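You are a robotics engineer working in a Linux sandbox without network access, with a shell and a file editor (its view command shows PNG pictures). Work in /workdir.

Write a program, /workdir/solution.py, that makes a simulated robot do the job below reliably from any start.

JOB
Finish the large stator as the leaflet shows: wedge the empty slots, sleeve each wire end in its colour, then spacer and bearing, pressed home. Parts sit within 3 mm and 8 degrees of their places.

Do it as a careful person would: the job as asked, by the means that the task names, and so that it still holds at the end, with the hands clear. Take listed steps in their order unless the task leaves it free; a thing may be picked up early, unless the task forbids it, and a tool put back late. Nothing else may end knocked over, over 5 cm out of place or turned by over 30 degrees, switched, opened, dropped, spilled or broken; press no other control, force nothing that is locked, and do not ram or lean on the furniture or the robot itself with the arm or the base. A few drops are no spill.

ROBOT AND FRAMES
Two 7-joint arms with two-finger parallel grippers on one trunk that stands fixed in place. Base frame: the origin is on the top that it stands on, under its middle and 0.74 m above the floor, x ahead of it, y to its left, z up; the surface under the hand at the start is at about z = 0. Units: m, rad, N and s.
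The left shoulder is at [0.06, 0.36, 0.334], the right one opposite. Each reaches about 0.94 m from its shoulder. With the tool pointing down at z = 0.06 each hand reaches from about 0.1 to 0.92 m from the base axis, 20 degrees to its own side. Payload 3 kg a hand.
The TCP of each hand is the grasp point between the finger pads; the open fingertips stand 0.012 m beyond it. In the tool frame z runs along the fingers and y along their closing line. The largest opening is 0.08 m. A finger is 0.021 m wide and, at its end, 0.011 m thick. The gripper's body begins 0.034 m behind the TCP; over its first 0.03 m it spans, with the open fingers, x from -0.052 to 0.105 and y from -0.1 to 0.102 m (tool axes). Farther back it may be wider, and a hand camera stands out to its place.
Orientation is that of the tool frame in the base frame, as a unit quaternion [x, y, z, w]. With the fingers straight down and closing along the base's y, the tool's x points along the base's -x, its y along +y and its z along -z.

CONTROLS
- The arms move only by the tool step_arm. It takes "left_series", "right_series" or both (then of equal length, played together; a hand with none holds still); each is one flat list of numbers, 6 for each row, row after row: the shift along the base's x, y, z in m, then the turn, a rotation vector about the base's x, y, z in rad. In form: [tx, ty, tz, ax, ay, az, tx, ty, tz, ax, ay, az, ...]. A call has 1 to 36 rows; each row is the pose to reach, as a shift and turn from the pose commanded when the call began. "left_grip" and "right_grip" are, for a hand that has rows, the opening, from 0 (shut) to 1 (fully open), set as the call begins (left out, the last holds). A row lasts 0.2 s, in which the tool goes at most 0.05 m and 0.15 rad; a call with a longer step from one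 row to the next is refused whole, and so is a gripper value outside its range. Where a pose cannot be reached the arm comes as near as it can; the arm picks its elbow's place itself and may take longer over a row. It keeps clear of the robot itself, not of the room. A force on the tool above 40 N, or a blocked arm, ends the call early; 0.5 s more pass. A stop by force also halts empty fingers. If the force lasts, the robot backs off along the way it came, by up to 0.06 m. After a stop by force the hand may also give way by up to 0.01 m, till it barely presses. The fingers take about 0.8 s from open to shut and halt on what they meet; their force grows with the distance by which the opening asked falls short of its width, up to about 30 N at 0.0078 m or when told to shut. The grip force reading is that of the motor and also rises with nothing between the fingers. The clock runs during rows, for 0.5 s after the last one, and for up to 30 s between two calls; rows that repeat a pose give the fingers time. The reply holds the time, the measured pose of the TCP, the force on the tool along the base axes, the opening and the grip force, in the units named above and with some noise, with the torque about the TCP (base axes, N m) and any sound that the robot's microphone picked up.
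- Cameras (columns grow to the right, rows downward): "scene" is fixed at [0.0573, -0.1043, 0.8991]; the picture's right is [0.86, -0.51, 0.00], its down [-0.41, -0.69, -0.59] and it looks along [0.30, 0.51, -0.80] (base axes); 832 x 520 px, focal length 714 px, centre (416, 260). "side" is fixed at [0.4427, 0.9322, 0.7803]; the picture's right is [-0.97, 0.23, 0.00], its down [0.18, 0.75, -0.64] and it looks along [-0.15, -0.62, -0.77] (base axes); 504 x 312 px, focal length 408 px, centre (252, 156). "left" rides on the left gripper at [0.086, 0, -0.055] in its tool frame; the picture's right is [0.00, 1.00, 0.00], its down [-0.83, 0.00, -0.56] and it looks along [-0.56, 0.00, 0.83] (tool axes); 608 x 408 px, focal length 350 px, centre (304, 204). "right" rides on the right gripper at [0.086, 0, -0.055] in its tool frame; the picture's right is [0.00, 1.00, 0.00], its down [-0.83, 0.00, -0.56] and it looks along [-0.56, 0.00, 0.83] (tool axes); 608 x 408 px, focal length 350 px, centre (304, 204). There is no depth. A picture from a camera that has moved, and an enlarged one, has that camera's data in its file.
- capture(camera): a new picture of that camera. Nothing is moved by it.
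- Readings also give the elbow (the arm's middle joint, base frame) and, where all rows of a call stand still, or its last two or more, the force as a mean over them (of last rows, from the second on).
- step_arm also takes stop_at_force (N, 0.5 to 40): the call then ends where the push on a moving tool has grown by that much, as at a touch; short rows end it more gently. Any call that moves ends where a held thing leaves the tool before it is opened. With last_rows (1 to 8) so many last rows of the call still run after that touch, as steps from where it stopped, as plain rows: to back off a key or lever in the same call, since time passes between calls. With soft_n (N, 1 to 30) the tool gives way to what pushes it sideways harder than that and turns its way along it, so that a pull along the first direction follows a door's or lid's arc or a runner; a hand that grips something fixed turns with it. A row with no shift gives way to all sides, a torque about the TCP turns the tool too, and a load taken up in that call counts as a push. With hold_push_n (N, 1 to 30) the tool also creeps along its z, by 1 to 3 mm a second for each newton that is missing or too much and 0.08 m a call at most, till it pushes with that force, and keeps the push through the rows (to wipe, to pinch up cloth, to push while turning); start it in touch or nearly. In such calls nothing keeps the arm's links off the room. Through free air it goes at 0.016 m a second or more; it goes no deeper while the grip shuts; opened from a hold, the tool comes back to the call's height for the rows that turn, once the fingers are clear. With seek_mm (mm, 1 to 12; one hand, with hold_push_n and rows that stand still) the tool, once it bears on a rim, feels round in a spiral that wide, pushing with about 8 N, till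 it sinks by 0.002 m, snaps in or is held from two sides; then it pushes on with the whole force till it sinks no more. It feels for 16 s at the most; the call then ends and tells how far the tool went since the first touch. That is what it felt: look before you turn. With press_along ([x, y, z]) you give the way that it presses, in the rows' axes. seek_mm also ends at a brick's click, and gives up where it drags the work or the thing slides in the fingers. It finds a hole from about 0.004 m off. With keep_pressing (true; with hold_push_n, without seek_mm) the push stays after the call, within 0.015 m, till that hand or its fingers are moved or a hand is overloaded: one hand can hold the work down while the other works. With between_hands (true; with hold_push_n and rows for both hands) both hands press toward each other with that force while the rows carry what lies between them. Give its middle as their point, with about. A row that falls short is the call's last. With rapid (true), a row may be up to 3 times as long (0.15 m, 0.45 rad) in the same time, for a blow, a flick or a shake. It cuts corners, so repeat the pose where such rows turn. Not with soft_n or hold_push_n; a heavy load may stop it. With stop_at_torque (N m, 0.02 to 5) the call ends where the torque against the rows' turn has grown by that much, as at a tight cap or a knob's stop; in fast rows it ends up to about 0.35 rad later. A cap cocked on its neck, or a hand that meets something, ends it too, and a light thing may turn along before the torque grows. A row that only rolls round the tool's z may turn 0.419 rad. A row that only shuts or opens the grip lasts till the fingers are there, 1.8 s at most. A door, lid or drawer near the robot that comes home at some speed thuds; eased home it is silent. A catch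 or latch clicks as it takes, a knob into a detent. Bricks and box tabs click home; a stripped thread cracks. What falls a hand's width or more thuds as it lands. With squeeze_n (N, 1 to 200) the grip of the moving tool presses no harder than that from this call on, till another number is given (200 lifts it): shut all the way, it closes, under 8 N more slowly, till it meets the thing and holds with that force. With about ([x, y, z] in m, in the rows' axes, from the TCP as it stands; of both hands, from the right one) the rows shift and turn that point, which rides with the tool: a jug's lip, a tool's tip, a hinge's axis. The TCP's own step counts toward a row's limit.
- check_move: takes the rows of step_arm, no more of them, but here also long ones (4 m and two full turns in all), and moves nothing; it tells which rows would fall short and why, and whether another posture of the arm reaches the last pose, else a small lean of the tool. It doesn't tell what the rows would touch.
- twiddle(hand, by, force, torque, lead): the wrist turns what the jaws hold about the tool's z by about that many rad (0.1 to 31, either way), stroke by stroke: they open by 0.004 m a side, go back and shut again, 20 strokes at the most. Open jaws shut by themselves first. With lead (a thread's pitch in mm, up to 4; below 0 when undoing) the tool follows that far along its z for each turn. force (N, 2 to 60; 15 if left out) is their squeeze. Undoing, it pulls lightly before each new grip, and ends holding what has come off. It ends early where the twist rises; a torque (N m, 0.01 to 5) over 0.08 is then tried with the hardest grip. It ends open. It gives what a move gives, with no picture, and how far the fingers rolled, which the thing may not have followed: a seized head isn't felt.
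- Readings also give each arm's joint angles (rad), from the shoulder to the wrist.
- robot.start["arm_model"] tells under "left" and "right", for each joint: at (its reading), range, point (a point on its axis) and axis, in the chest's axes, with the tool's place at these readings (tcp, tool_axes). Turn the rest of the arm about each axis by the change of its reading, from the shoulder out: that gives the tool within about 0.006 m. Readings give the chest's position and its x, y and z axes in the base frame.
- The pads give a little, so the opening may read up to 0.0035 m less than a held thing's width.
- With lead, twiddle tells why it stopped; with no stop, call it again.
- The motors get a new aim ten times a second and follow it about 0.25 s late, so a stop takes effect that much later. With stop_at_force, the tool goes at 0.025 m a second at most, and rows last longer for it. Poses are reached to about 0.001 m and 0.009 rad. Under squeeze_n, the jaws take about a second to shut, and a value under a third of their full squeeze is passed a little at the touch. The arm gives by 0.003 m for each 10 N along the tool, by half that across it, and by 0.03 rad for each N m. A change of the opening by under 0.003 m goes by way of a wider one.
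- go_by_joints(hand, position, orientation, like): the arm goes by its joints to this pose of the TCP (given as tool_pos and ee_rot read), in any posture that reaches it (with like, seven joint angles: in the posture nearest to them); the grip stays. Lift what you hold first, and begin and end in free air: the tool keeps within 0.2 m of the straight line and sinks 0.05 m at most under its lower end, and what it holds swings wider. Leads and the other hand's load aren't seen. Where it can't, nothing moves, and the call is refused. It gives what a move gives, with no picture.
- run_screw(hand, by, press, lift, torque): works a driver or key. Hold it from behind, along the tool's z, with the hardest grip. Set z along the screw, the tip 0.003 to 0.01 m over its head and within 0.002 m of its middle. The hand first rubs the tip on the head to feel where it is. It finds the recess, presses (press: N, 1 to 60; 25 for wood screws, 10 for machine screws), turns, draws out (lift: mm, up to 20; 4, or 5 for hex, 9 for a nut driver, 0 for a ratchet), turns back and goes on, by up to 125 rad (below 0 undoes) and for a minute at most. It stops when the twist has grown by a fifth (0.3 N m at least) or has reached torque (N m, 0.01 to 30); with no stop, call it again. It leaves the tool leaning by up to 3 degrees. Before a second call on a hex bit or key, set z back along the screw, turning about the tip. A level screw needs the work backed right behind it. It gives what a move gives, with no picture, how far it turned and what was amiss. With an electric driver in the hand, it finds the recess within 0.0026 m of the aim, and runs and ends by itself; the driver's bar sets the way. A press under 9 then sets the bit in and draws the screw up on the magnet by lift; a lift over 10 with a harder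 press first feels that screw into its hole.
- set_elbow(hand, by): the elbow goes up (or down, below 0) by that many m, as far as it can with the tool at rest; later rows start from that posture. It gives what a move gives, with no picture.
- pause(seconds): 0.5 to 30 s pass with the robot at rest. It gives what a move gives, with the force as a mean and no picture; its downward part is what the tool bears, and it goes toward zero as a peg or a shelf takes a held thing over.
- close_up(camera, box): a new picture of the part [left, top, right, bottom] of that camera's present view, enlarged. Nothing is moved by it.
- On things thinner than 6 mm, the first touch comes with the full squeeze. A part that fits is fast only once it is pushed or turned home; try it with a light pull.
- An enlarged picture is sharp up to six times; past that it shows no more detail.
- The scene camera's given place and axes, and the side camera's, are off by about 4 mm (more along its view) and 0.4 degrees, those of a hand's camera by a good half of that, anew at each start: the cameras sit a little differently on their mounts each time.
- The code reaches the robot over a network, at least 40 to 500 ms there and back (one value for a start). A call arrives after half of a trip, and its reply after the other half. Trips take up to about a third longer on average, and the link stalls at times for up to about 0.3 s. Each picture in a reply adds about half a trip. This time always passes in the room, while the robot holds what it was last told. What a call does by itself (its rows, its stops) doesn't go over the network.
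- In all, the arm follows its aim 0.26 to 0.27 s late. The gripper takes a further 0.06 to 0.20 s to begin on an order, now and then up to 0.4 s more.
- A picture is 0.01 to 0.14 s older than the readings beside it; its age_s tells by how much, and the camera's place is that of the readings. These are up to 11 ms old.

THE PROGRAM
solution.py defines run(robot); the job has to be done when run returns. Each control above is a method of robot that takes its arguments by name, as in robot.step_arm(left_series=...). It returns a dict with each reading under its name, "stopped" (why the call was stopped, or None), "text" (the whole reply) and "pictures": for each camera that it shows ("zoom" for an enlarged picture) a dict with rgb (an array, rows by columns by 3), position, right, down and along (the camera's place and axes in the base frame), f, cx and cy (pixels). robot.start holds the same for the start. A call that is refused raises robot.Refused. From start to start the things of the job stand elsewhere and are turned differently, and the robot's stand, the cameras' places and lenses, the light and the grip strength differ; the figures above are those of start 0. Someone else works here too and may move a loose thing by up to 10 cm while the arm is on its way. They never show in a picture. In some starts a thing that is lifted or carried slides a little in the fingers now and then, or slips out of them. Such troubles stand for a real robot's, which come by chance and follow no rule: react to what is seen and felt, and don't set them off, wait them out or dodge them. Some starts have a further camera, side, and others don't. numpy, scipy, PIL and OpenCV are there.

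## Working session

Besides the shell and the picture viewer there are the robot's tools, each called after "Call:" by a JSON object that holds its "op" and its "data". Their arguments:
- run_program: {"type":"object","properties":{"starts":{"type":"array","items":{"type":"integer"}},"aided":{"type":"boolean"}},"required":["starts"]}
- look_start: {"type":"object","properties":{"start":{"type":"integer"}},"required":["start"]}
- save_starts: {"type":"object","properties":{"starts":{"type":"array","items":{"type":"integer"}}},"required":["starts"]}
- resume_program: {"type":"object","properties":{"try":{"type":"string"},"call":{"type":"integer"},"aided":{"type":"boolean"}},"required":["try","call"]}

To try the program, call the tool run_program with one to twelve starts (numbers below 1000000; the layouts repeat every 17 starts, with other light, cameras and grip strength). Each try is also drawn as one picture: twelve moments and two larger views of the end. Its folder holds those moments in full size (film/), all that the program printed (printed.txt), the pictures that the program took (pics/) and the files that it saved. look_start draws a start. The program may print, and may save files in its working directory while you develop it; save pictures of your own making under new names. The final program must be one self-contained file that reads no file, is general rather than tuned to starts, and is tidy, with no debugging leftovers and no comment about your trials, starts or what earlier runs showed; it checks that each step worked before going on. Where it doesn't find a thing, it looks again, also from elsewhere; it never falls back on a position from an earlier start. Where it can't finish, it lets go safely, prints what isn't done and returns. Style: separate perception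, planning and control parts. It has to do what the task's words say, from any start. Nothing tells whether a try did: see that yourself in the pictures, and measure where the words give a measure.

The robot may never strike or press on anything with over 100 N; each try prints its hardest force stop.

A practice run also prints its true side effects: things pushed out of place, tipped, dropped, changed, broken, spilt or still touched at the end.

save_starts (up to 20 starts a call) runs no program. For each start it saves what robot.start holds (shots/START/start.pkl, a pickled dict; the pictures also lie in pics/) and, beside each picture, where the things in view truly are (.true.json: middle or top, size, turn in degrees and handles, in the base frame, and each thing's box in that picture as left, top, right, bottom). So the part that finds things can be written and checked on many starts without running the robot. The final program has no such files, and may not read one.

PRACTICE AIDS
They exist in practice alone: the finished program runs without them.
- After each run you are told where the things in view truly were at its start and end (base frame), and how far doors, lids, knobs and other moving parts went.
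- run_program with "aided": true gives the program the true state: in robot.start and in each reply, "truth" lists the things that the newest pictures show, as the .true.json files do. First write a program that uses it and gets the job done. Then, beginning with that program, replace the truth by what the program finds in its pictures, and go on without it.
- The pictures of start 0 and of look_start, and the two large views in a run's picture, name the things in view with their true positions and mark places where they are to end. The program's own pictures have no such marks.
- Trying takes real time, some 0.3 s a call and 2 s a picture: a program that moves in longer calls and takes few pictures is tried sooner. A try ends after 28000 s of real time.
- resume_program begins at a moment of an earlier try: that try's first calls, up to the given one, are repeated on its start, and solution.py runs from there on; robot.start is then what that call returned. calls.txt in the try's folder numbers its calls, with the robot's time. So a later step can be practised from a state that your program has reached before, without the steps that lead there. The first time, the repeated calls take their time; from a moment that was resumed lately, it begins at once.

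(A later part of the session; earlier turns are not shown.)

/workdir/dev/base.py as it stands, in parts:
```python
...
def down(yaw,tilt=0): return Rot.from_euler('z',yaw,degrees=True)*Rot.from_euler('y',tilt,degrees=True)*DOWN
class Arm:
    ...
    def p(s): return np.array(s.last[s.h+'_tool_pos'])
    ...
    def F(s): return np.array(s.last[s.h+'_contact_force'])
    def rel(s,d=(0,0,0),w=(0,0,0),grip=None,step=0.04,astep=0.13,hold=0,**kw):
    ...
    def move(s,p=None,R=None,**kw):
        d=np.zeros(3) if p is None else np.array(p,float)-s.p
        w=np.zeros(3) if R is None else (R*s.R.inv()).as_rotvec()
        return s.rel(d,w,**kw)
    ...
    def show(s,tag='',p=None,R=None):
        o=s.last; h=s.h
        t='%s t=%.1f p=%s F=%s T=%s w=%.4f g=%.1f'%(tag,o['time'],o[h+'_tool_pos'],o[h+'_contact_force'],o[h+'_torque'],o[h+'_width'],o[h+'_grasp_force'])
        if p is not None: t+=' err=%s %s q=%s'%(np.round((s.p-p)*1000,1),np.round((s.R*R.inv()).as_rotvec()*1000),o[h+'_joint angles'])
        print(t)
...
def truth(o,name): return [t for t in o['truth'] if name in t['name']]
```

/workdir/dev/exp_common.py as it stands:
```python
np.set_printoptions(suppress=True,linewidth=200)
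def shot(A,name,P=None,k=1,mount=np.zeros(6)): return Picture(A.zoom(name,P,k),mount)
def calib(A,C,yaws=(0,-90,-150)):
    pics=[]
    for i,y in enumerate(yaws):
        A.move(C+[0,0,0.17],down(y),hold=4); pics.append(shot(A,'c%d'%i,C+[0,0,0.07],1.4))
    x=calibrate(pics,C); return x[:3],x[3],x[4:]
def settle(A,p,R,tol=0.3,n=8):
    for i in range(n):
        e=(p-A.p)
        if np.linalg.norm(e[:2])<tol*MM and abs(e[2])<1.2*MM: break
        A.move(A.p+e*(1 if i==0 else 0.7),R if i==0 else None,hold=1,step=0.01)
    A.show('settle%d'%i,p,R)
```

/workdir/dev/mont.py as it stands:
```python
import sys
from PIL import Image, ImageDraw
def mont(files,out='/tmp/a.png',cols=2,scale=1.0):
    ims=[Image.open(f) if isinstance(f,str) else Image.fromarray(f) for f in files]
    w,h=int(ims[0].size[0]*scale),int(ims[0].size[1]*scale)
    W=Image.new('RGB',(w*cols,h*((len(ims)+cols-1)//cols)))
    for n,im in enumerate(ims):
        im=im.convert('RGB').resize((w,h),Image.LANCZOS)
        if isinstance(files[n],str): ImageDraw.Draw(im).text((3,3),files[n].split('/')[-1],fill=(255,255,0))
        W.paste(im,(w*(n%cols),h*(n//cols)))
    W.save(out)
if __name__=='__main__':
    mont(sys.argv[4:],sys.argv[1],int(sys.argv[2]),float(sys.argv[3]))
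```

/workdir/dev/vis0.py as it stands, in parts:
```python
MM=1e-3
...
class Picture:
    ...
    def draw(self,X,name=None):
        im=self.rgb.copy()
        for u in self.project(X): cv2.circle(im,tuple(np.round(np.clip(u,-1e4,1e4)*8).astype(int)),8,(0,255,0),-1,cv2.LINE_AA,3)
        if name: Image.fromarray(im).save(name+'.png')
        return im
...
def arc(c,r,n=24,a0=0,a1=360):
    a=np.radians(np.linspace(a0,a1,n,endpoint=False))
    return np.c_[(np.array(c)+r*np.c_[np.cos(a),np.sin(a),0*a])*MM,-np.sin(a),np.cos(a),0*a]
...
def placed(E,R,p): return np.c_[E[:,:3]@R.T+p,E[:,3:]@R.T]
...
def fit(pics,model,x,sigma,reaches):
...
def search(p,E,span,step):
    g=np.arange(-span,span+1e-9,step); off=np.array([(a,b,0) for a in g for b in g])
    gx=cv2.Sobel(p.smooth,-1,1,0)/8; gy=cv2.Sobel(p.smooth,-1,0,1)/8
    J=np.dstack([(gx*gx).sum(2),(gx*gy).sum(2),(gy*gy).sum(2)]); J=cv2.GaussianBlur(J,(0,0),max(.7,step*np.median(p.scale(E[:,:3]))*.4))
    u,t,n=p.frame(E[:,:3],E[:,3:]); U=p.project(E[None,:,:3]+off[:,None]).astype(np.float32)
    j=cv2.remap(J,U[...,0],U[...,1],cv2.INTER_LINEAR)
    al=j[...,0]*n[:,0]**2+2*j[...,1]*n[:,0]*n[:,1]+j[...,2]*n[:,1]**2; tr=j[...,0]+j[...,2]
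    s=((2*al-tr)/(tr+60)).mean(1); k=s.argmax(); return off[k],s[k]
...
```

View /tmp/a.png

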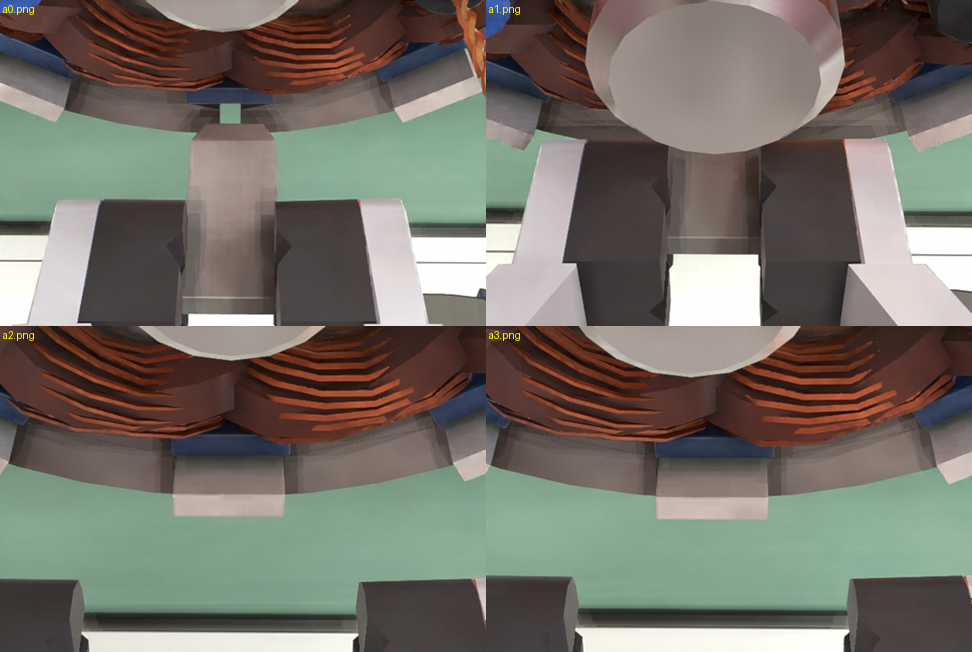

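```bash
cd /workdir
grep -n "12[0-9]\.[0-9] s" runs/006_start5/calls.txt
cat dev/base.py dev/vis0.py dev/exp_common.py > solution.py; cat >> solution.py <<'E'
def pull(A,S,R):
    A.move(S+[0.0065,0,0.095],R,grip=0.3,hold=3); settle(A,S+[0.0065,0,0.0825],R,0.5)
    A.rel(grip=0,hold=5); A.show('regrip')
    for i in range(4):
        A.rel([0,0,0.0012],hold=2); A.show('pull')
    print(truth(robot_.capture(camera='left'),'wedge')[0])
    A.rel(grip=0.3,hold=4); A.rel([0,0,0.015])
def run(robot):
    global robot_; robot_=robot
    A=Arm(robot,'left'); A.last=robot.pause(seconds=0.5)
    C=np.array([0.35982,0.16958,0.0]); R=down(0)
    S=C+[0.0555,0,0]
    A.move(S+[0,0,0.1],R)
    pull(A,S,R)
    A.rel(grip=0,hold=4); settle(A,S+[0.004,0,0.089],R,0.5)
    A.rel([0,0,-0.008],step=0.001,stop_at_force=4); A.show('touch')
    A.rel(hold=8,hold_push_n=15); A.show('push')
    A.rel([0,0,0.01])
    pull(A,S,R)
    A.rel([0,0,0.07])
    mount=np.array([1.46,1.94,2.18,2.18,2.32,-1.69])*MM
    # sleeve
    P=np.array([0.444,-0.014,0.046]); R=down(75-90)
    R=down(75)
    A.move([0.444,-0.014,0.17],R); A.move(P+[0,0,0.04],R,grip=0.3,hold=4)
    shot(A,'s0'); p=shot(A,'s1',P-[0,0,0.012],4,mount)
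    def sm(x,p): return placed(np.vstack([arc((0,0,0),3.5)]),np.eye(3),np.r_[x[:2],0.046])
    x=P[:2].copy(); d,s=search(p,sm(x,p),3*MM,.3*MM); x[:2]+=d[:2]
    x,m,sd=fit([p],sm,x,[.01,.01],np.array([.6,.4,.3])*MM); print('sleeve',x*1000,m*1000,s); p.draw(sm(x,p)[:,:3],'s1d')
    G=np.r_[x[:2],0.044]
    A.move(G+[0,0,0.004],R,step=0.01,hold=1); settle(A,G,R,0.4)
    A.rel(grip=0,hold=6); A.show('shut'); off=A.R.inv().apply(np.r_[x[:2],0.046]-A.p); print('off',off*1000)
    A.rel([0,0,0.018],step=0.003); A.show('up')
    A.rel([0,0,0.13],hold=3); A.show('up')
    shot(A,'s2',A.p-[0,0,0.015],4)
    R=down(0); T=C+[-0.02547,0.02547,0]-R.apply([off[0],0,0])
    A.move(T+[0,0,0.17],R); A.move(T+[0,0,0.148],R,step=0.005); settle(A,T+[0,0,0.147],R,0.3)
    shot(A,'s3',A.p-[0,0,0.03],5)
    for i in range(14):
        A.rel([0,0,-0.003],hold=1,stop_at_force=8); A.show('dn',T,R)
        if A.last['stopped']: break
    shot(A,'s4',A.p-[0,0,0.02],3)
    print(truth(robot_.capture(camera='left'),'red')[0])
E
```

```text
74:74 122.6 s step_arm
75:75 124.0 s step_arm
76:76 124.4 s close_up
77:77 127.0 s step_arm
78:78 128.0 s step_arm
79:79 129.5 s step_arm
```

Call:
{"op": "resume_program", "data": {"try": "runs/006_start5", "call": 75, "aided": true}}

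```text
start 5: the program ran to its end; ended at 225 s after 68 calls; force stops 0; side effects: fs sleeve red is still touched; picture: runs/007_start5/film.png
truly, at the start (base frame, m): red sleeve middle [0.444, -0.014, 0.03], turned -105.0 degrees; yellow sleeve middle [0.423, -0.091, 0.03], turned -105.0 degrees; blue sleeve middle [0.454, 0.025, 0.03], turned -105.0 degrees; black sleeve middle [0.434, -0.053, 0.03], turned -105.0 degrees; slot wedge middle [0.379, 0.416, 0.02], turned -119.0 degrees; slot wedge middle [0.36, 0.381, 0.02], turned -119.0 degrees; slot wedge middle [0.341, 0.346, 0.02], turned -119.0 degrees; slot wedge middle [0.321, 0.311, 0.02], turned -119.0 degrees; brass spacer middle [0.471, 0.256, 0.006], turned 6.0 degrees; shielded bearing middle [0.277, 0.049, 0.005], turned 122.0 degrees; stator leaflet middle [0.618, 0.196, 0.133], turned -91.0 degrees; folded blue shorts middle [0.33, 0.683, 0.024], turned -89.0 degrees; folded grey shorts middle [0.324, 0.674, 0.008], turned -91.0 degrees; large stator middle [0.36, 0.17, 0.061], turned -90.0 degrees; sleeve rack middle [0.439, -0.033, 0.014], turned -105.0 degrees; wedge rack middle [0.35, 0.363, 0.008], turned -119.0 degrees
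truly, at the end (base frame, m): red sleeve middle [0.334, 0.195, 0.094], turned -180.0 degrees; yellow sleeve middle [0.424, -0.091, 0.03], turned -105.0 degrees; blue sleeve middle [0.454, 0.025, 0.03], turned -105.0 degrees; black sleeve middle [0.434, -0.052, 0.03], turned -105.0 degrees; slot wedge middle [0.36, 0.381, 0.02], turned -119.0 degrees; slot wedge middle [0.341, 0.346, 0.02], turned -119.0 degrees; slot wedge middle [0.322, 0.311, 0.02], turned -119.0 degrees; brass spacer middle [0.471, 0.256, 0.006], turned 6.0 degrees; shielded bearing middle [0.277, 0.049, 0.005], turned 122.0 degrees; large stator middle [0.36, 0.17, 0.061], turned -90.0 degrees; wedge rack middle [0.351, 0.363, 0.008], turned -119.0 degrees; sleeve rack middle [0.439, -0.033, 0.014], turned -105.0 degrees; stator leaflet middle [0.618, 0.196, 0.133], turned -91.0 degrees; yellow screwdriver middle [0.505, -0.532, 0.083], turned -90.0 degrees; cover screw middle [0.505, -0.435, 0.041], turned -90.0 degrees; upper motor cover middle [0.415, -0.255, 0.021], turned -70.0 degrees
, -0.6] T=[0.0, -0.03, 0.01] w=0.0054 g=29.9 err=[  0.   0. 138.] [-2.  4.  2.] q=[1.005, -0.295, -0.569, 2.965, -0.356, 0.454, 0.782]
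dn t=210.3 p=[0.3343, 0.1951, 0.1344] F=[0.3, 0.0, 1.1] T=[-0.02, -0.01, 0.0] w=0.0054 g=30.1 err=[  0.    0.  134.4] [-2.  4.  2.] q=[1.011, -0.278, -0.572, 2.965, -0.351, 0.438, 0.778]
dn t=211.6 p=[0.3342, 0.195, 0.1316] F=[-0.1, -0.7, -0.5] T=[0.02, 0.01, 0.0] w=0.0054 g=30.0 err=[ -0.1  -0.  131.6] [-2.  4.  2.] q=[1.014, -0.265, -0.574, 2.965, -0.346, 0.424, 0.775]
dn t=212.9 p=[0.334, 0.1947, 0.1281] F=[-0.2, 0.6, 0.7] T=[0.01, 0.02, 0.02] w=0.0054 g=30.4 err=[ -0.3  -0.3 128.1] [-2.  4.  2.] q=[1.021, -0.248, -0.578, 2.967, -0.337, 0.407, 0.771]
dn t=214.3 p=[0.334, 0.1949, 0.1253] F=[-0.3, -0.7, 0.3] T=[0.02, -0.02, 0.0] w=0.0054 g=30.0 err=[ -0.3  -0.2 125.3] [-2.  4.  4.] q=[1.025, -0.234, -0.581, 2.967, -0.33, 0.393, 0.766]
dn t=215.5 p=[0.3342, 0.1948, 0.1213] F=[-2.7, 1.9, 0.0] T=[0.03, 0.03, -0.01] w=0.0054 g=29.9 err=[ -0.1  -0.3 121.3] [0. 6. 2.] q=[1.035, -0.215, -0.586, 2.965, -0.318, 0.379, 0.757]
dn t=216.8 p=[0.334, 0.1948, 0.1191] F=[-0.4, 1.4, -0.9] T=[0.0, 0.0, -0.02] w=0.0054 g=29.7 err=[ -0.3  -0.3 119.1] [-2.  4.  2.] q=[1.037, -0.206, -0.588, 2.967, -0.314, 0.367, 0.756]
dn t=218.1 p=[0.3341, 0.1949, 0.1156] F=[-0.1, -0.6, 0.0] T=[-0.02, 0.02, 0.02] w=0.0054 g=30.4 err=[ -0.2  -0.2 115.6] [-2.  4.  2.] q=[1.044, -0.188, -0.593, 2.967, -0.304, 0.349, 0.749]
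dn t=219.3 p=[0.3341, 0.1945, 0.1134] F=[-0.3, 0.2, -1.1] T=[-0.03, -0.03, 0.0] w=0.0054 g=29.4 err=[ -0.2  -0.5 113.4] [-2.  4.  2.] q=[1.049, -0.178, -0.597, 2.967, -0.293, 0.337, 0.742]
dn t=220.6 p=[0.3332, 0.1954, 0.1108] F=[0.1, -0.1, 0.2] T=[-0.04, 0.0, 0.0] w=0.0054 g=30.1 err=[ -1.1   0.3 110.8] [-2.  4.  2.] q=[1.052, -0.168, -0.599, 2.971, -0.288, 0.325, 0.738]
dn t=221.8 p=[0.3331, 0.1954, 0.1077] F=[-1.4, -0.4, 0.5] T=[-0.01, -0.02, -0.01] w=0.0054 g=30.2 err=[ -1.2   0.3 107.7] [-2.  4.  2.] q=[1.061, -0.152, -0.602, 2.971, -0.276, 0.311, 0.73]
   ! stopped in row 2 (left hand): the force on the tool changed by as much as was asked; the commanded pose now lies on the row's line, as far along as the tool got
dn t=223.1 p=[0.3332, 0.1952, 0.1074] F=[0.6, 0.1, 1.5] T=[-0.01, -0.02, 0.0] w=0.0054 g=29.7 err=[ -1.1   0.2 107.4] [-2.  4.  2.] q=[1.061, -0.15, -0.602, 2.971, -0.272, 0.309, 0.726]
{'name': 'red sleeve', 'centre': [0.334, 0.195, 0.094], 'size': [0.007, 0.007, 0.032], 'yaw': -180.0, 'tilt': 0, 'foot_top_z': [0.078, 0.11]}
```

```bash
cd /workdir; cd $(ls -d runs/* | tail -1); head -26 printed.txt | cut -c1-190; python3 ../../dev/mont.py /tmp/a.png 2 0.8 s1d.png s2.png s3.png s4.png
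```

```text
settle5 t=133.5 p=[0.4219, 0.1696, 0.0829] F=[0.7, 0.2, -0.7] T=[0.01, 0.01, 0.0] w=0.0244 g=0.0 err=[0.1 0.  0.4] [ 2.  0. -4.] q=[-0.436, 0.25, 0.81, 2.665, -0.552, 0.353, 0.876]
regrip t=135.7 p=[0.4219, 0.1696, 0.0829] F=[-0.7, -0.2, 0.5] T=[0.0, 0.0, -0.02] w=0.0102 g=29.9
pull t=137.2 p=[0.4216, 0.17, 0.0838] F=[-0.8, -0.1, 0.5] T=[-0.01, 0.0, -0.01] w=0.0102 g=29.9
pull t=138.7 p=[0.422, 0.17, 0.0851] F=[-1.6, 1.0, -1.2] T=[0.01, 0.06, 0.0] w=0.0102 g=30.5
pull t=140.2 p=[0.422, 0.1698, 0.0867] F=[-1.4, -0.1, 0.6] T=[-0.01, 0.03, 0.02] w=0.0102 g=30.3
pull t=141.7 p=[0.4218, 0.1697, 0.0877] F=[0.1, 0.4, 0.1] T=[0.03, -0.01, 0.01] w=0.0102 g=30.2
{'name': 'slot wedge', 'centre': [0.416, 0.17, 0.064], 'size': [0.003, 0.011, 0.028], 'yaw': -180.0, 'tilt': 1, 'foot_top_z': [0.05, 0.078]}
settle1 t=149.2 p=[0.4192, 0.1692, 0.0891] F=[-0.4, -0.5, -0.5] T=[0.0, 0.03, -0.02] w=0.0000 g=21.9 err=[-0.1 -0.4  0.1] [2. 0. 6.] q=[-0.463, 0.218, 0.852, 2.679, -0.492, 0.356, 0.848]
   ! stopped in row 8 (left hand): the force on the tool changed by as much as was asked; the commanded pose now lies on the row's line, as far along as the tool got
touch t=151.7 p=[0.4207, 0.1697, 0.085] F=[-0.1, -0.7, 1.2] T=[0.0, -0.01, 0.02] w=0.0000 g=22.0
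push t=154.4 p=[0.4217, 0.1699, 0.0848] F=[-3.0, 0.1, 18.5] T=[-0.01, 0.16, 0.0] w=0.0000 g=22.0
settle2 t=159.8 p=[0.422, 0.1695, 0.0817] F=[-1.2, 0.5, 0.0] T=[0.02, 0.0, 0.03] w=0.0242 g=0.1 err=[ 0.2 -0.1 -0.8] [ 0. -4.  4.] q=[-0.415, 0.25, 0.789, 2.665, -0.552, 0.344, 0.887]
regrip t=162.3 p=[0.422, 0.1695, 0.0817] F=[0.4, 0.6, -0.2] T=[-0.02, 0.03, -0.03] w=0.0105 g=30.1
pull t=163.7 p=[0.4217, 0.1691, 0.0827] F=[0.8, 1.9, -0.4] T=[0.03, -0.02, -0.01] w=0.0105 g=30.0
pull t=165.2 p=[0.4216, 0.1689, 0.084] F=[1.0, -0.6, -0.3] T=[-0.02, -0.04, 0.03] w=0.0105 g=30.3
pull t=166.6 p=[0.4213, 0.1689, 0.086] F=[1.6, 1.9, -0.3] T=[0.05, -0.06, -0.02] w=0.0105 g=30.0
pull t=168.1 p=[0.4216, 0.1687, 0.0868] F=[-0.1, 0.1, 0.4] T=[0.02, -0.02, -0.03] w=0.0105 g=29.6
{'name': 'slot wedge', 'centre': [0.415, 0.169, 0.064], 'size': [0.003, 0.011, 0.028], 'yaw': -180.0, 'tilt': 0, 'foot_top_z': [0.05, 0.078]}
sleeve [443.57972152 -14.79565791] 0.06491843980432664 0.45618085467988473
settle1 t=184.0 p=[0.4438, -0.0149, 0.0435] F=[-0.6, 0.0, -0.7] T=[0.0, 0.0, 0.0] w=0.0242 g=0.0 err=[ 0.2 -0.1 -0.5] [0. 0. 1.] q=[1.011, 0.511, -0.209, 2.239, 0.25, 0.414, 1.908]
shut t=186.9 p=[0.4437, -0.0149, 0.0434] F=[0.3, -0.4, -0.2] T=[0.0, 0.0, 0.0] w=0.0054 g=30.2
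off [-0.06343611  0.13487904 -2.60060333]
up t=188.9 p=[0.4435, -0.0145, 0.0605] F=[-0.2, -0.5, -0.3] T=[-0.03, -0.01, -0.02] w=0.0054 g=30.1
up t=191.2 p=[0.4455, -0.0124, 0.1895] F=[1.1, -0.6, 0.4] T=[-0.02, 0.02, 0.0] w=0.0054 g=29.9
settle6 t=204.5 p=[0.3343, 0.1949, 0.1471] F=[0.3, 0.8, -0.1] T=[-0.03, 0.01, -0.01] w=0.0054 g=30.2 err=[ 0.  -0.2  0.1] [-2.  4.  2.] q=[0.997, -0.335, -0.559, 2.962, -0.367, 0.497, 0.791]
dn t=206.5 p=[0.3343, 0.1951, 0.1441] F=[0.4, -0.6, -0.3] T=[-0.01, -0.02, -0.01] w=0.0054 g=29.9 err=[  0.    0.  144.1] [-2.  4.  2.] q=[1.0, -0.321, -0.562, 2.962, -0.363, 0.483, 0.789]
```

View /tmp/a.png

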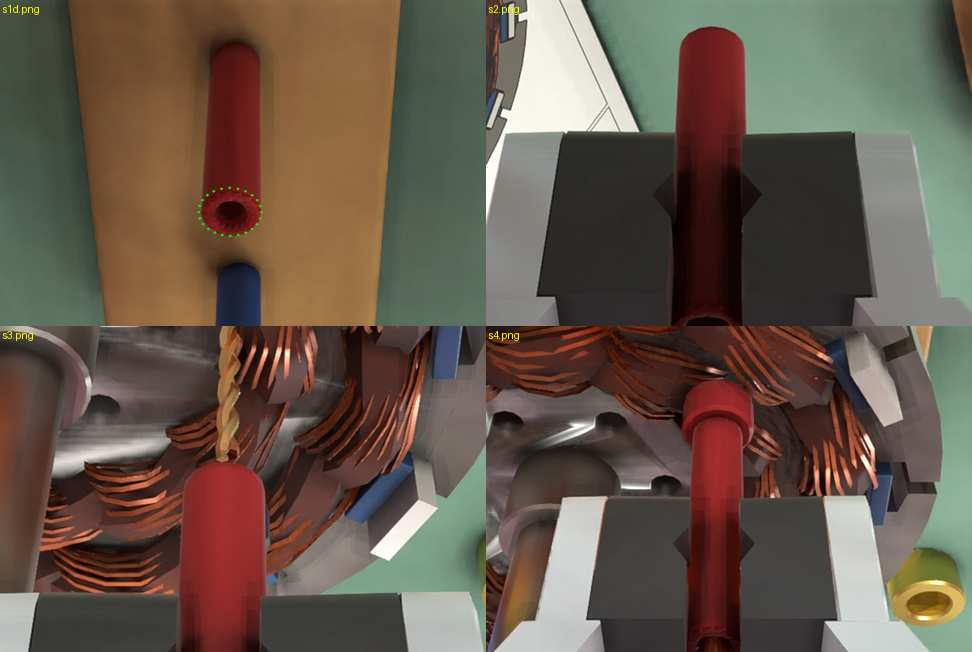

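```bash
cd /workdir
tail -3 runs/007_start5/calls.txt
cat dev/base.py dev/vis0.py dev/exp_common.py > solution.py; cat >> solution.py <<'E'
def ring(A,robot,name,P,yaw,ro,h,C,mount,seat,tag):
    R=down(yaw)
    A.move(np.r_[P,0.17],R,grip=(2*ro+0.016)/0.08); A.move(np.r_[P,0.1],R,hold=4)
    p=shot(A,tag+'1',np.r_[P,h],4,mount)
    def sm(x,p): return placed(np.vstack([arc((0,0,0),ro*1000-.4),arc((0,0,0),6.5)]),np.eye(3),np.r_[x[:2],h])
    x=np.array(P); d,s=search(p,sm(x,p),3*MM,.3*MM); x[:2]+=d[:2]
    x,m,sd=fit([p],sm,x,[.01,.01],np.array([.6,.4,.3])*MM); print(name,x*1000,m*1000,s); p.draw(sm(x,p)[:,:3],tag+'1d')
    G=np.r_[x[:2],0.0145]
    A.move(G+[0,0,0.015],R,step=0.01,hold=1,stop_at_force=5); A.move(G+[0,0,0.002],R,step=0.01,hold=1,stop_at_force=5); settle(A,G,R,0.4)
    A.rel(grip=0,hold=6); A.show('shut'); off=A.R.inv().apply(np.r_[x[:2],0]-A.p); print('off',off*1000)
    A.rel([0,0,0.15],hold=3); A.show('up')
    shot(A,tag+'2',A.p-[0,0,0.01],3)
    R=down(0); T=C-R.apply([off[0],0,0])
    A.move(T+[0,0,0.16],R); A.move(T+[0,0,0.131],R,step=0.005); settle(A,T+[0,0,0.1135+off[2]+0.002],R,0.3)
    shot(A,tag+'3',A.p-[0,0,0.015],3)
    for i in range(16):
        A.rel([0,0,-0.003],hold=1,stop_at_force=12); A.show('dn')
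        if A.last['stopped']: break
    print(truth(robot.capture(camera='left'),name)[0])
    for f in (10,20,30):
        A.rel(hold=8,hold_push_n=f); A.show('push'); 
    print(truth(robot.capture(camera='left'),name)[0])
    shot(A,tag+'4',A.p-[0,0,0.01],3)
def run(robot):
    A=Arm(robot,'left'); A.last=robot.pause(seconds=0.5)
    C=np.array([0.35982,0.16958,0.0]); mount=np.array([1.46,1.94,2.18,2.18,2.32,-1.69])*MM
    A.rel(grip=0.25,hold=4); A.rel([0,0,0.1])
    A.move([0.40,0.25,0.30],down(0),grip=1,hold=3)
    B=Arm(robot,'right'); B.last=A.last; B.move([0.42,-0.2,0.33],down(90,0)); B.move([0.40,-0.1,0.42],down(90,-56),hold=3); B.show('B')
    for i,y in enumerate((0,90,-90)):
        A.move([0.40,0.25,0.30],down(y),hold=3); A.show('A'); B.last=A.last
        shot(B,'h%d'%i,A.p+[0,0,0.14],1.2)
    B.move([0.42,-0.2,0.33],down(90,0)); B.move([0.35,-0.35,0.40],down(0))
    A.last=B.last
    ring(A,robot,'spacer',[0.471,0.256],-10,0.011,0.012,C,mount,0.0763,'r')
    A.rel(grip=0.45,hold=4); A.rel([0,0,0.08])
    ring(A,robot,'bearing',[0.277,0.049],55,0.016,0.010,C,mount,0.0883,'b')
E
```

```text
141 223.1 s step_arm
142 223.5 s close_up
143 224.2 s capture
```

Call:
{"op": "resume_program", "data": {"try": "runs/007_start5", "call": 143, "aided": true}}

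```text
start 5: the program ran to its end; ended at 393 s after 103 calls; force stops 10, the hardest at 59 N; side effects: fs stator tipped; fs spacer is still touched; picture: runs/008_start5/film.png
truly, at the start (base frame, m): red sleeve middle [0.444, -0.014, 0.03], turned -105.0 degrees; yellow sleeve middle [0.423, -0.091, 0.03], turned -105.0 degrees; blue sleeve middle [0.454, 0.025, 0.03], turned -105.0 degrees; black sleeve middle [0.434, -0.053, 0.03], turned -105.0 degrees; slot wedge middle [0.379, 0.416, 0.02], turned -119.0 degrees; slot wedge middle [0.36, 0.381, 0.02], turned -119.0 degrees; slot wedge middle [0.341, 0.346, 0.02], turned -119.0 degrees; slot wedge middle [0.321, 0.311, 0.02], turned -119.0 degrees; brass spacer middle [0.471, 0.256, 0.006], turned 6.0 degrees; shielded bearing middle [0.277, 0.049, 0.005], turned 122.0 degrees; stator leaflet middle [0.618, 0.196, 0.133], turned -91.0 degrees; folded blue shorts middle [0.33, 0.683, 0.024], turned -89.0 degrees; folded grey shorts middle [0.324, 0.674, 0.008], turned -91.0 degrees; large stator middle [0.36, 0.17, 0.061], turned -90.0 degrees; sleeve rack middle [0.439, -0.033, 0.014], turned -105.0 degrees; wedge rack middle [0.35, 0.363, 0.008], turned -119.0 degrees
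truly, at the end (base frame, m): red sleeve middle [0.444, -0.014, 0.03], turned -104.0 degrees; yellow sleeve middle [0.423, -0.091, 0.03], turned -105.0 degrees; blue sleeve middle [0.455, 0.025, 0.03], turned -105.0 degrees; black sleeve middle [0.434, -0.053, 0.03], turned -105.0 degrees; slot wedge middle [0.36, 0.381, 0.02], turned -119.0 degrees; slot wedge middle [0.341, 0.346, 0.02], turned -119.0 degrees; slot wedge middle [0.322, 0.311, 0.02], turned -119.0 degrees; brass spacer middle [0.358, 0.169, 0.054], turned 13.0 degrees; shielded bearing middle [0.266, 0.053, 0.005], turned 133.0 degrees; large stator middle [0.238, 0.064, 0.05], turned -41.0 degrees; wedge rack middle [0.351, 0.363, 0.008], turned -119.0 degrees; sleeve rack middle [0.439, -0.033, 0.014], turned -105.0 degrees; stator leaflet middle [0.618, 0.196, 0.133], turned -91.0 degrees; yellow screwdriver middle [0.505, -0.532, 0.083], turned -90.0 degrees; cover screw middle [0.505, -0.435, 0.041], turned -90.0 degrees; lower motor cover middle [0.36, -0.48, 0.018], turned -90.0 degrees
 F=[0.2, 0.2, -0.3] T=[0.03, 0.0, -0.01] w=0.0210 g=29.7
settle3 t=363.4 p=[0.3597, 0.1696, 0.2006] F=[0.8, 0.2, 0.4] T=[-0.02, 0.01, -0.03] w=0.0210 g=29.7 err=[-0.2  0.   0.8] [ 0.  8. -2.] q=[1.159, -0.436, -0.661, 2.819, -0.396, 0.721, 0.848]
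dn t=365.3 p=[0.3601, 0.1699, 0.1971] F=[0.1, 0.4, -0.3] T=[-0.01, -0.01, 0.02] w=0.0210 g=29.3
dn t=366.6 p=[0.3601, 0.1697, 0.1945] F=[0.1, 0.6, -0.4] T=[0.03, 0.02, 0.05] w=0.0210 g=29.9
dn t=367.9 p=[0.3596, 0.1687, 0.1911] F=[-0.1, 0.2, 0.1] T=[-0.01, 0.04, 0.02] w=0.0210 g=29.8
dn t=369.1 p=[0.359, 0.1697, 0.1886] F=[0.4, 0.7, -1.3] T=[-0.02, 0.0, -0.01] w=0.0210 g=29.6
dn t=370.4 p=[0.359, 0.1695, 0.1853] F=[0.1, -0.8, -0.5] T=[0.0, 0.0, 0.02] w=0.0210 g=29.3
dn t=371.7 p=[0.3588, 0.1695, 0.1823] F=[0.3, -0.1, -0.8] T=[-0.04, 0.01, -0.03] w=0.0210 g=29.6
dn t=372.9 p=[0.3593, 0.1696, 0.179] F=[0.6, 0.1, -0.4] T=[-0.06, 0.04, 0.01] w=0.0210 g=29.7
dn t=374.2 p=[0.3591, 0.1695, 0.1768] F=[0.0, -0.1, -0.7] T=[-0.02, 0.0, -0.02] w=0.0210 g=29.3
dn t=375.5 p=[0.358, 0.1698, 0.1735] F=[0.0, 0.3, 0.1] T=[0.0, 0.0, -0.03] w=0.0210 g=29.3
dn t=376.7 p=[0.3592, 0.1691, 0.1714] F=[0.4, 0.7, -0.8] T=[0.01, -0.04, 0.05] w=0.0210 g=29.0
dn t=378.0 p=[0.3593, 0.169, 0.1679] F=[0.5, -0.4, -1.0] T=[-0.01, -0.02, -0.01] w=0.0210 g=29.6
dn t=379.2 p=[0.3585, 0.1685, 0.1649] F=[-0.5, 0.7, -0.9] T=[0.0, -0.04, 0.0] w=0.0210 g=29.6
dn t=380.5 p=[0.3591, 0.1685, 0.1624] F=[-0.3, -0.8, -0.6] T=[0.04, 0.0, 0.02] w=0.0210 g=29.5
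dn t=381.8 p=[0.359, 0.1686, 0.1582] F=[0.2, -0.7, -0.6] T=[0.0, 0.0, 0.02] w=0.0210 g=29.6
dn t=383.0 p=[0.3595, 0.169, 0.1554] F=[0.4, 0.0, 0.3] T=[-0.01, 0.03, -0.03] w=0.0210 g=29.5
dn t=384.3 p=[0.3596, 0.1688, 0.1518] F=[-0.4, 0.0, -0.7] T=[-0.01, -0.02, -0.01] w=0.0210 g=29.4
{'name': 'shielded bearing', 'centre': [0.266, 0.053, 0.005], 'size': [0.032, 0.032, 0.01], 'yaw': 133.0, 'tilt': 0, 'foot_top_z': [0.0, 0.01]}
push t=387.5 p=[0.3592, 0.1689, 0.1224] F=[0.6, 0.4, -0.6] T=[0.0, 0.03, 0.0] w=0.0210 g=29.1
push t=390.1 p=[0.3586, 0.1691, 0.0684] F=[-0.1, -0.6, 0.1] T=[0.0, 0.01, 0.0] w=0.0210 g=29.3
   ! stopped in row 5 (left hand): the force on the tool passed its limit at 40 N (the readings are from after the stop); the commanded pose is now the measured one
push t=391.9 p=[0.3587, 0.1688, 0.0523] F=[-0.3, 0.1, -0.3] T=[-0.01, 0.0, 0.03] w=0.0210 g=29.8
{'name': 'shielded bearing', 'centre': [0.266, 0.053, 0.005], 'size': [0.032, 0.032, 0.01], 'yaw': 133.0, 'tilt': 0, 'foot_top_z': [0.0, 0.01]}
```

```bash
cd /workdir; cd $(ls -d runs/* | tail -1); head -48 printed.txt | cut -c1-150; python3 ../../dev/mont.py /tmp/a.png 3 0.8 h0.png h1.png h2.png r1d.png r2.png r3.png b1d.png b2.png b4.png
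```

```text
B t=234.8 p=[0.4012, -0.0991, 0.4208] F=[0.3, 0.5, -0.3] T=[-0.02, -0.01, -0.02] w=0.0800 g=0.0
A t=236.5 p=[0.3997, 0.2503, 0.2997] F=[-0.2, -0.3, -0.6] T=[0.0, 0.03, 0.02] w=0.0798 g=0.2
A t=241.4 p=[0.3996, 0.2505, 0.3012] F=[-0.1, 0.0, -0.6] T=[-0.01, -0.03, 0.01] w=0.0798 g=0.0
A t=248.7 p=[0.4005, 0.2499, 0.2995] F=[0.6, 0.4, -0.7] T=[0.02, 0.02, -0.03] w=0.0798 g=0.1
spacer [470.18323977 255.28141578] 0.1234783017835934 0.7374917114713403
   ! stopped in row 3 (left hand): the force on the tool changed by as much as was asked; the commanded pose now lies on the row's line, as far along 
settle6 t=274.8 p=[0.4701, 0.2552, 0.0145] F=[7.3, 2.0, 8.0] T=[-0.76, 0.79, 0.29] w=0.0384 g=0.1 err=[-0.1 -0.1  0. ] [-27.  16.  10.] q=[0.817, 0.47
shut t=277.5 p=[0.47, 0.2556, 0.0148] F=[7.1, 2.0, 9.0] T=[-0.66, 0.68, 0.32] w=0.0206 g=29.8
off [-0.40977644  0.08525232 14.7986448 ]
up t=279.8 p=[0.4692, 0.2548, 0.1633] F=[0.1, 0.1, -0.2] T=[0.0, -0.04, 0.06] w=0.0206 g=30.1
settle4 t=289.2 p=[0.3596, 0.1694, 0.1303] F=[0.0, 0.3, -0.1] T=[-0.01, 0.03, 0.03] w=0.0206 g=30.2 err=[ 0.2 -0.2  0. ] [0. 0. 4.] q=[1.227, -0.168, 
dn t=291.3 p=[0.3592, 0.1693, 0.1274] F=[-2.5, 0.1, 1.9] T=[0.01, 0.06, 0.01] w=0.0206 g=30.1
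dn t=292.7 p=[0.3592, 0.1693, 0.1233] F=[-2.6, 0.9, 0.8] T=[0.02, 0.08, -0.02] w=0.0206 g=30.6
dn t=293.9 p=[0.3591, 0.1692, 0.1207] F=[-3.0, 0.1, 0.0] T=[0.04, 0.0, -0.03] w=0.0206 g=30.0
dn t=295.2 p=[0.3591, 0.1692, 0.1175] F=[-3.8, 3.1, 1.9] T=[0.01, 0.01, 0.01] w=0.0206 g=29.9
dn t=296.5 p=[0.359, 0.1691, 0.1153] F=[-3.0, 1.1, 0.8] T=[-0.02, 0.02, 0.0] w=0.0206 g=30.0
dn t=297.8 p=[0.3597, 0.169, 0.1123] F=[-4.1, 1.6, 0.5] T=[0.02, 0.02, 0.01] w=0.0206 g=30.0
dn t=299.1 p=[0.3597, 0.1692, 0.1087] F=[-3.2, 1.3, 0.3] T=[-0.01, 0.01, -0.03] w=0.0206 g=29.8
dn t=300.3 p=[0.3597, 0.1687, 0.1067] F=[-3.9, 2.8, 1.1] T=[-0.03, -0.02, -0.01] w=0.0206 g=30.2
dn t=301.6 p=[0.3601, 0.169, 0.1044] F=[-4.7, 0.5, 1.6] T=[0.04, 0.07, -0.02] w=0.0206 g=29.9
dn t=302.9 p=[0.36, 0.1688, 0.1006] F=[-3.0, 1.5, 0.8] T=[-0.02, 0.06, 0.0] w=0.0206 g=29.9
dn t=304.1 p=[0.36, 0.169, 0.0979] F=[-3.9, 1.2, 0.1] T=[0.02, 0.02, 0.02] w=0.0206 g=29.9
dn t=305.4 p=[0.36, 0.169, 0.0946] F=[-3.1, 2.6, 1.0] T=[0.01, 0.02, 0.01] w=0.0206 g=29.9
dn t=306.7 p=[0.3599, 0.169, 0.0931] F=[-2.1, 5.1, 7.9] T=[0.03, -0.03, -0.03] w=0.0206 g=30.5
dn t=307.9 p=[0.3602, 0.1689, 0.0913] F=[-1.0, 5.1, 14.2] T=[0.04, 0.01, 0.02] w=0.0206 g=29.8
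dn t=309.2 p=[0.3607, 0.1687, 0.0886] F=[-1.9, 4.9, 16.0] T=[0.09, 0.01, 0.03] w=0.0206 g=29.8
   ! stopped in row 2 (left hand): the force on the tool changed by as much as was asked; the commanded pose now lies on the row's line, as far along 
dn t=310.5 p=[0.3608, 0.1688, 0.0883] F=[0.8, 0.3, -1.1] T=[0.01, -0.01, 0.01] w=0.0207 g=30.7
{'name': 'brass spacer', 'centre': [0.361, 0.169, 0.083], 'size': [0.022, 0.022, 0.012], 'yaw': 14.0, 'tilt': 0, 'foot_top_z': [0.077, 0.089]}
push t=313.7 p=[0.361, 0.1688, 0.0882] F=[-4.6, 2.7, 10.5] T=[0.0, -0.06, -0.01] w=0.0207 g=30.3
push t=316.3 p=[0.3611, 0.1688, 0.0881] F=[-6.0, 4.2, 16.0] T=[0.04, -0.02, 0.02] w=0.0207 g=29.9
push t=319.0 p=[0.3615, 0.1688, 0.081] F=[-5.4, 4.8, 30.8] T=[0.13, -0.01, 0.08] w=0.0208 g=30.2
{'name': 'brass spacer', 'centre': [0.361, 0.169, 0.083], 'size': [0.022, 0.022, 0.012], 'yaw': 14.0, 'tilt': 0, 'foot_top_z': [0.077, 0.089]}
bearing [280.16349398  47.90776731] 0.15641697835811583 0.11920869943457102
   ! stopped in row 3 (left hand): the force on the tool changed by as much as was asked; the commanded pose now lies on the row's line, as far along 
   ! stopped in row 1 (left hand): the force on the tool changed by as much as was asked; the commanded pose now lies on the row's line, as far along 
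   ! stopped in row 3 (left hand): the force on the tool passed its limit at 59 N (the readings are from after the stop); the commanded pose is now th
   ! stopped in row 3 (left hand): the force on the tool passed its limit at 59 N (the readings are from after the stop); the commanded pose is now th
   ! stopped in row 3 (left hand): the force on the tool passed its limit at 56 N (the readings are from after the stop); the commanded pose is now th
   ! stopped in row 3 (left hand): the force on the tool passed its limit at 53 N (the readings are from after the stop); the commanded pose is now th
   ! stopped in row 3 (left hand): the force on the tool passed its limit at 53 N (the readings are from after the stop); the commanded pose is now th
   ! stopped in row 3 (left hand): the force on the tool passed its limit at 46 N (the readings are from after the stop); the commanded pose is now th
   ! stopped in row 3 (left hand): the force on the tool passed its limit at 56 N (the readings are from after the stop); the commanded pose is now th
   ! stopped in row 3 (left hand): the force on the tool passed its limit at 52 N (the readings are from after the stop); the commanded pose is now th
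settle7 t=348.0 p=[0.284, 0.0432, 0.084] F=[0.0, 3.6, 6.4] T=[0.19, 0.02, -0.05] w=0.0234 g=0.0 err=[ 3.8 -4.7 69.5] [ 60.  36. -10.] q=[1.267, 0.127,
shut t=350.5 p=[0.2838, 0.0427, 0.0841] F=[-0.7, 1.9, 8.3] T=[0.17, 0.04, -0.02] w=0.0210 g=29.0
off [ 0.11547632  0.88350943 84.33481542]
up t=352.8 p=[0.2864, 0.0441, 0.2354] F=[0.2, 0.2, -0.3] T=[0.03, 0.0, -0.01] w=0.0210 g=29.7
```

View /tmp/a.png

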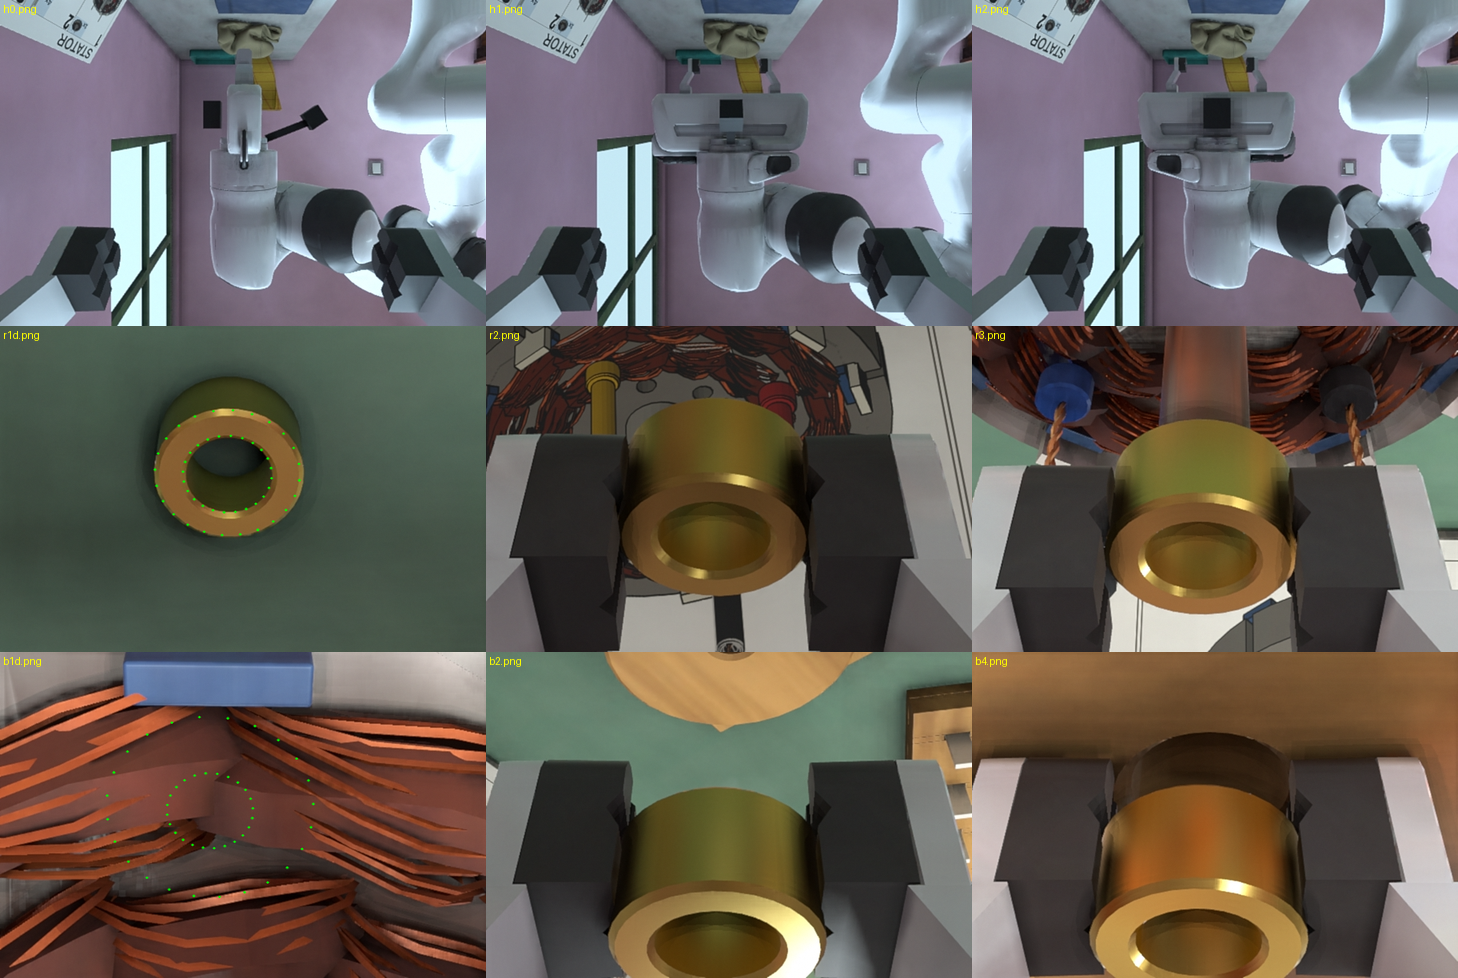

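```bash
cd /workdir; cd $(ls -d runs/* | tail -1); ls film; grep -n -A6 "319.0 s" calls.txt; python3 ../../dev/mont.py /tmp/a.png 2 0.75 $(ls film/*.png | sed -n '7,10p')
```

```text
00_121s.png
01_136s.png
02_154s.png
03_172s.png
04_192s.png
05_215s.png
06_242s.png
07_270s.png
08_301s.png
09_334s.png
10_372s.png
11_393s.png
198:198 319.0 s step_arm
199-199 319.4 s capture
200-200 319.9 s close_up
201-201 327.6 s step_arm
202-202 328.9 s step_arm
203-203 331.3 s step_arm
204-204 333.4 s step_arm
```

View /tmp/a.png

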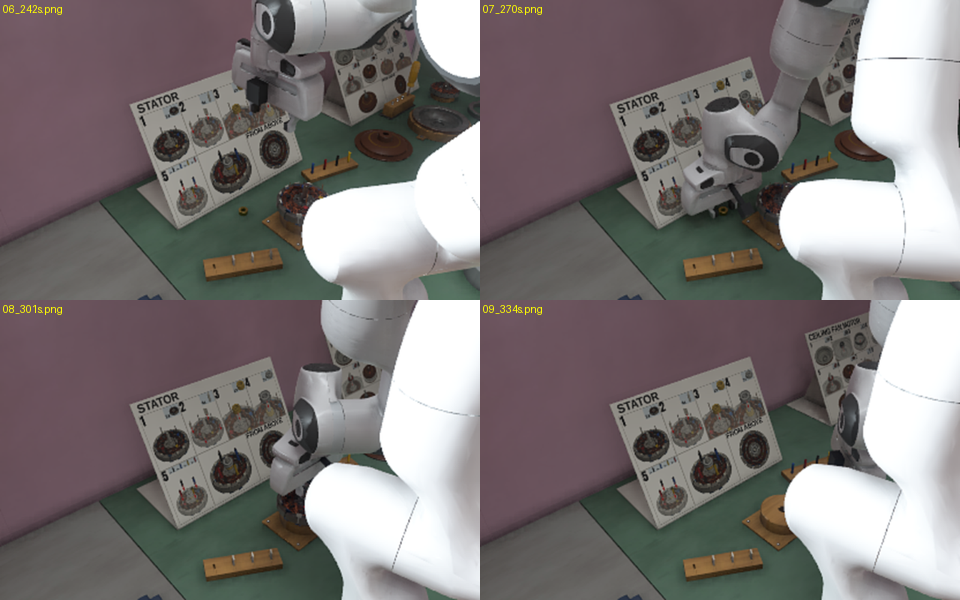

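```bash
cd /workdir
cat dev/base.py dev/vis0.py dev/exp_common.py > solution.py; cat >> solution.py <<'E'
def run(robot):
    A=Arm(robot,'left'); A.last=robot.pause(seconds=0.5)
    C=np.array([0.35982,0.16958,0.0]); mount=np.array([1.46,1.94,2.18,2.18,2.32,-1.69])*MM
    A.show(); A.rel(grip=0.34,hold=4); A.show(); A.rel([0,0,0.03],stop_at_force=5); A.show(); A.rel([0,0,0.06])
    name='bearing'; P=[0.277,0.049]; R=down(55); ro=0.016; h=0.010; tag='b'
    A.move(np.r_[P,0.17],R,grip=(2*ro+0.016)/0.08); A.move(np.r_[P,0.1],R,hold=4)
    p=shot(A,tag+'1',np.r_[P,h],4,mount)
    def sm(x,p): return placed(np.vstack([arc((0,0,0),ro*1000-.4),arc((0,0,0),6.5)]),np.eye(3),np.r_[x[:2],h])
    x=np.array(P); d,s=search(p,sm(x,p),3*MM,.3*MM); x[:2]+=d[:2]
    x,m,sd=fit([p],sm,x,[.01,.01],np.array([.6,.4,.3])*MM); print(name,x*1000,m*1000,s); p.draw(sm(x,p)[:,:3],tag+'1d')
    G=np.r_[x[:2],0.0145]
    A.move(G+[0,0,0.015],R,step=0.01,hold=1,stop_at_force=5); A.move(G+[0,0,0.002],R,step=0.01,hold=1,stop_at_force=5); settle(A,G,R,0.4)
    A.rel(grip=0,hold=6); A.show('shut'); off=A.R.inv().apply(np.r_[x[:2],0]-A.p); print('off',off*1000)
    A.rel([0,0,0.15],hold=3); A.show('up')
    shot(A,tag+'2',A.p-[0,0,0.01],3)
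    R=down(0); T=C-R.apply([off[0],0,0])
    A.move(T+[0,0,0.16],R); A.move(T+[0,0,0.131],R,step=0.005); settle(A,T+[0,0,0.1135+off[2]+0.002],R,0.3)
    for i in range(16):
        A.rel([0,0,-0.003],hold=1,stop_at_force=12); A.show('dn')
        if A.last['stopped'] or A.F[2]>10: break
    print(truth(robot.capture(camera='left'),name)[0])
    A.rel(grip=0.48,hold=4); A.show('open'); A.rel([0,0,0.03],stop_at_force=5); A.rel(grip=0.18,hold=4); settle(A,C+[0,0,0.13],R,0.4)
    A.rel([0,0,-0.025],step=0.003,stop_at_force=4); A.show('touch')
    for i in range(14):
        A.rel([0,0,-0.001],hold=2); A.show('press')
        if A.F[2]>33 or A.last['stopped']: break
    print(truth(robot.capture(camera='left'),name)[0])
    shot(A,tag+'4',A.p-[0,0,0.01],3)
    A.rel([0,0,0.03],stop_at_force=60-25); A.show('up'); A.rel([0,0,0.03],grip=0.45); shot(A,tag+'5',C+[0,0,0.09],3)
    # probe the hand's side against the rim from +x (hand yaw 0: camera side faces the stator)
    for yaw,dy,z in ((0,0.09,0.02),(0,0.06,0.02),(0,-0.09,0.02),(180-10,0.0,0.02)):
        pass
E
```

```text
(no output)
```

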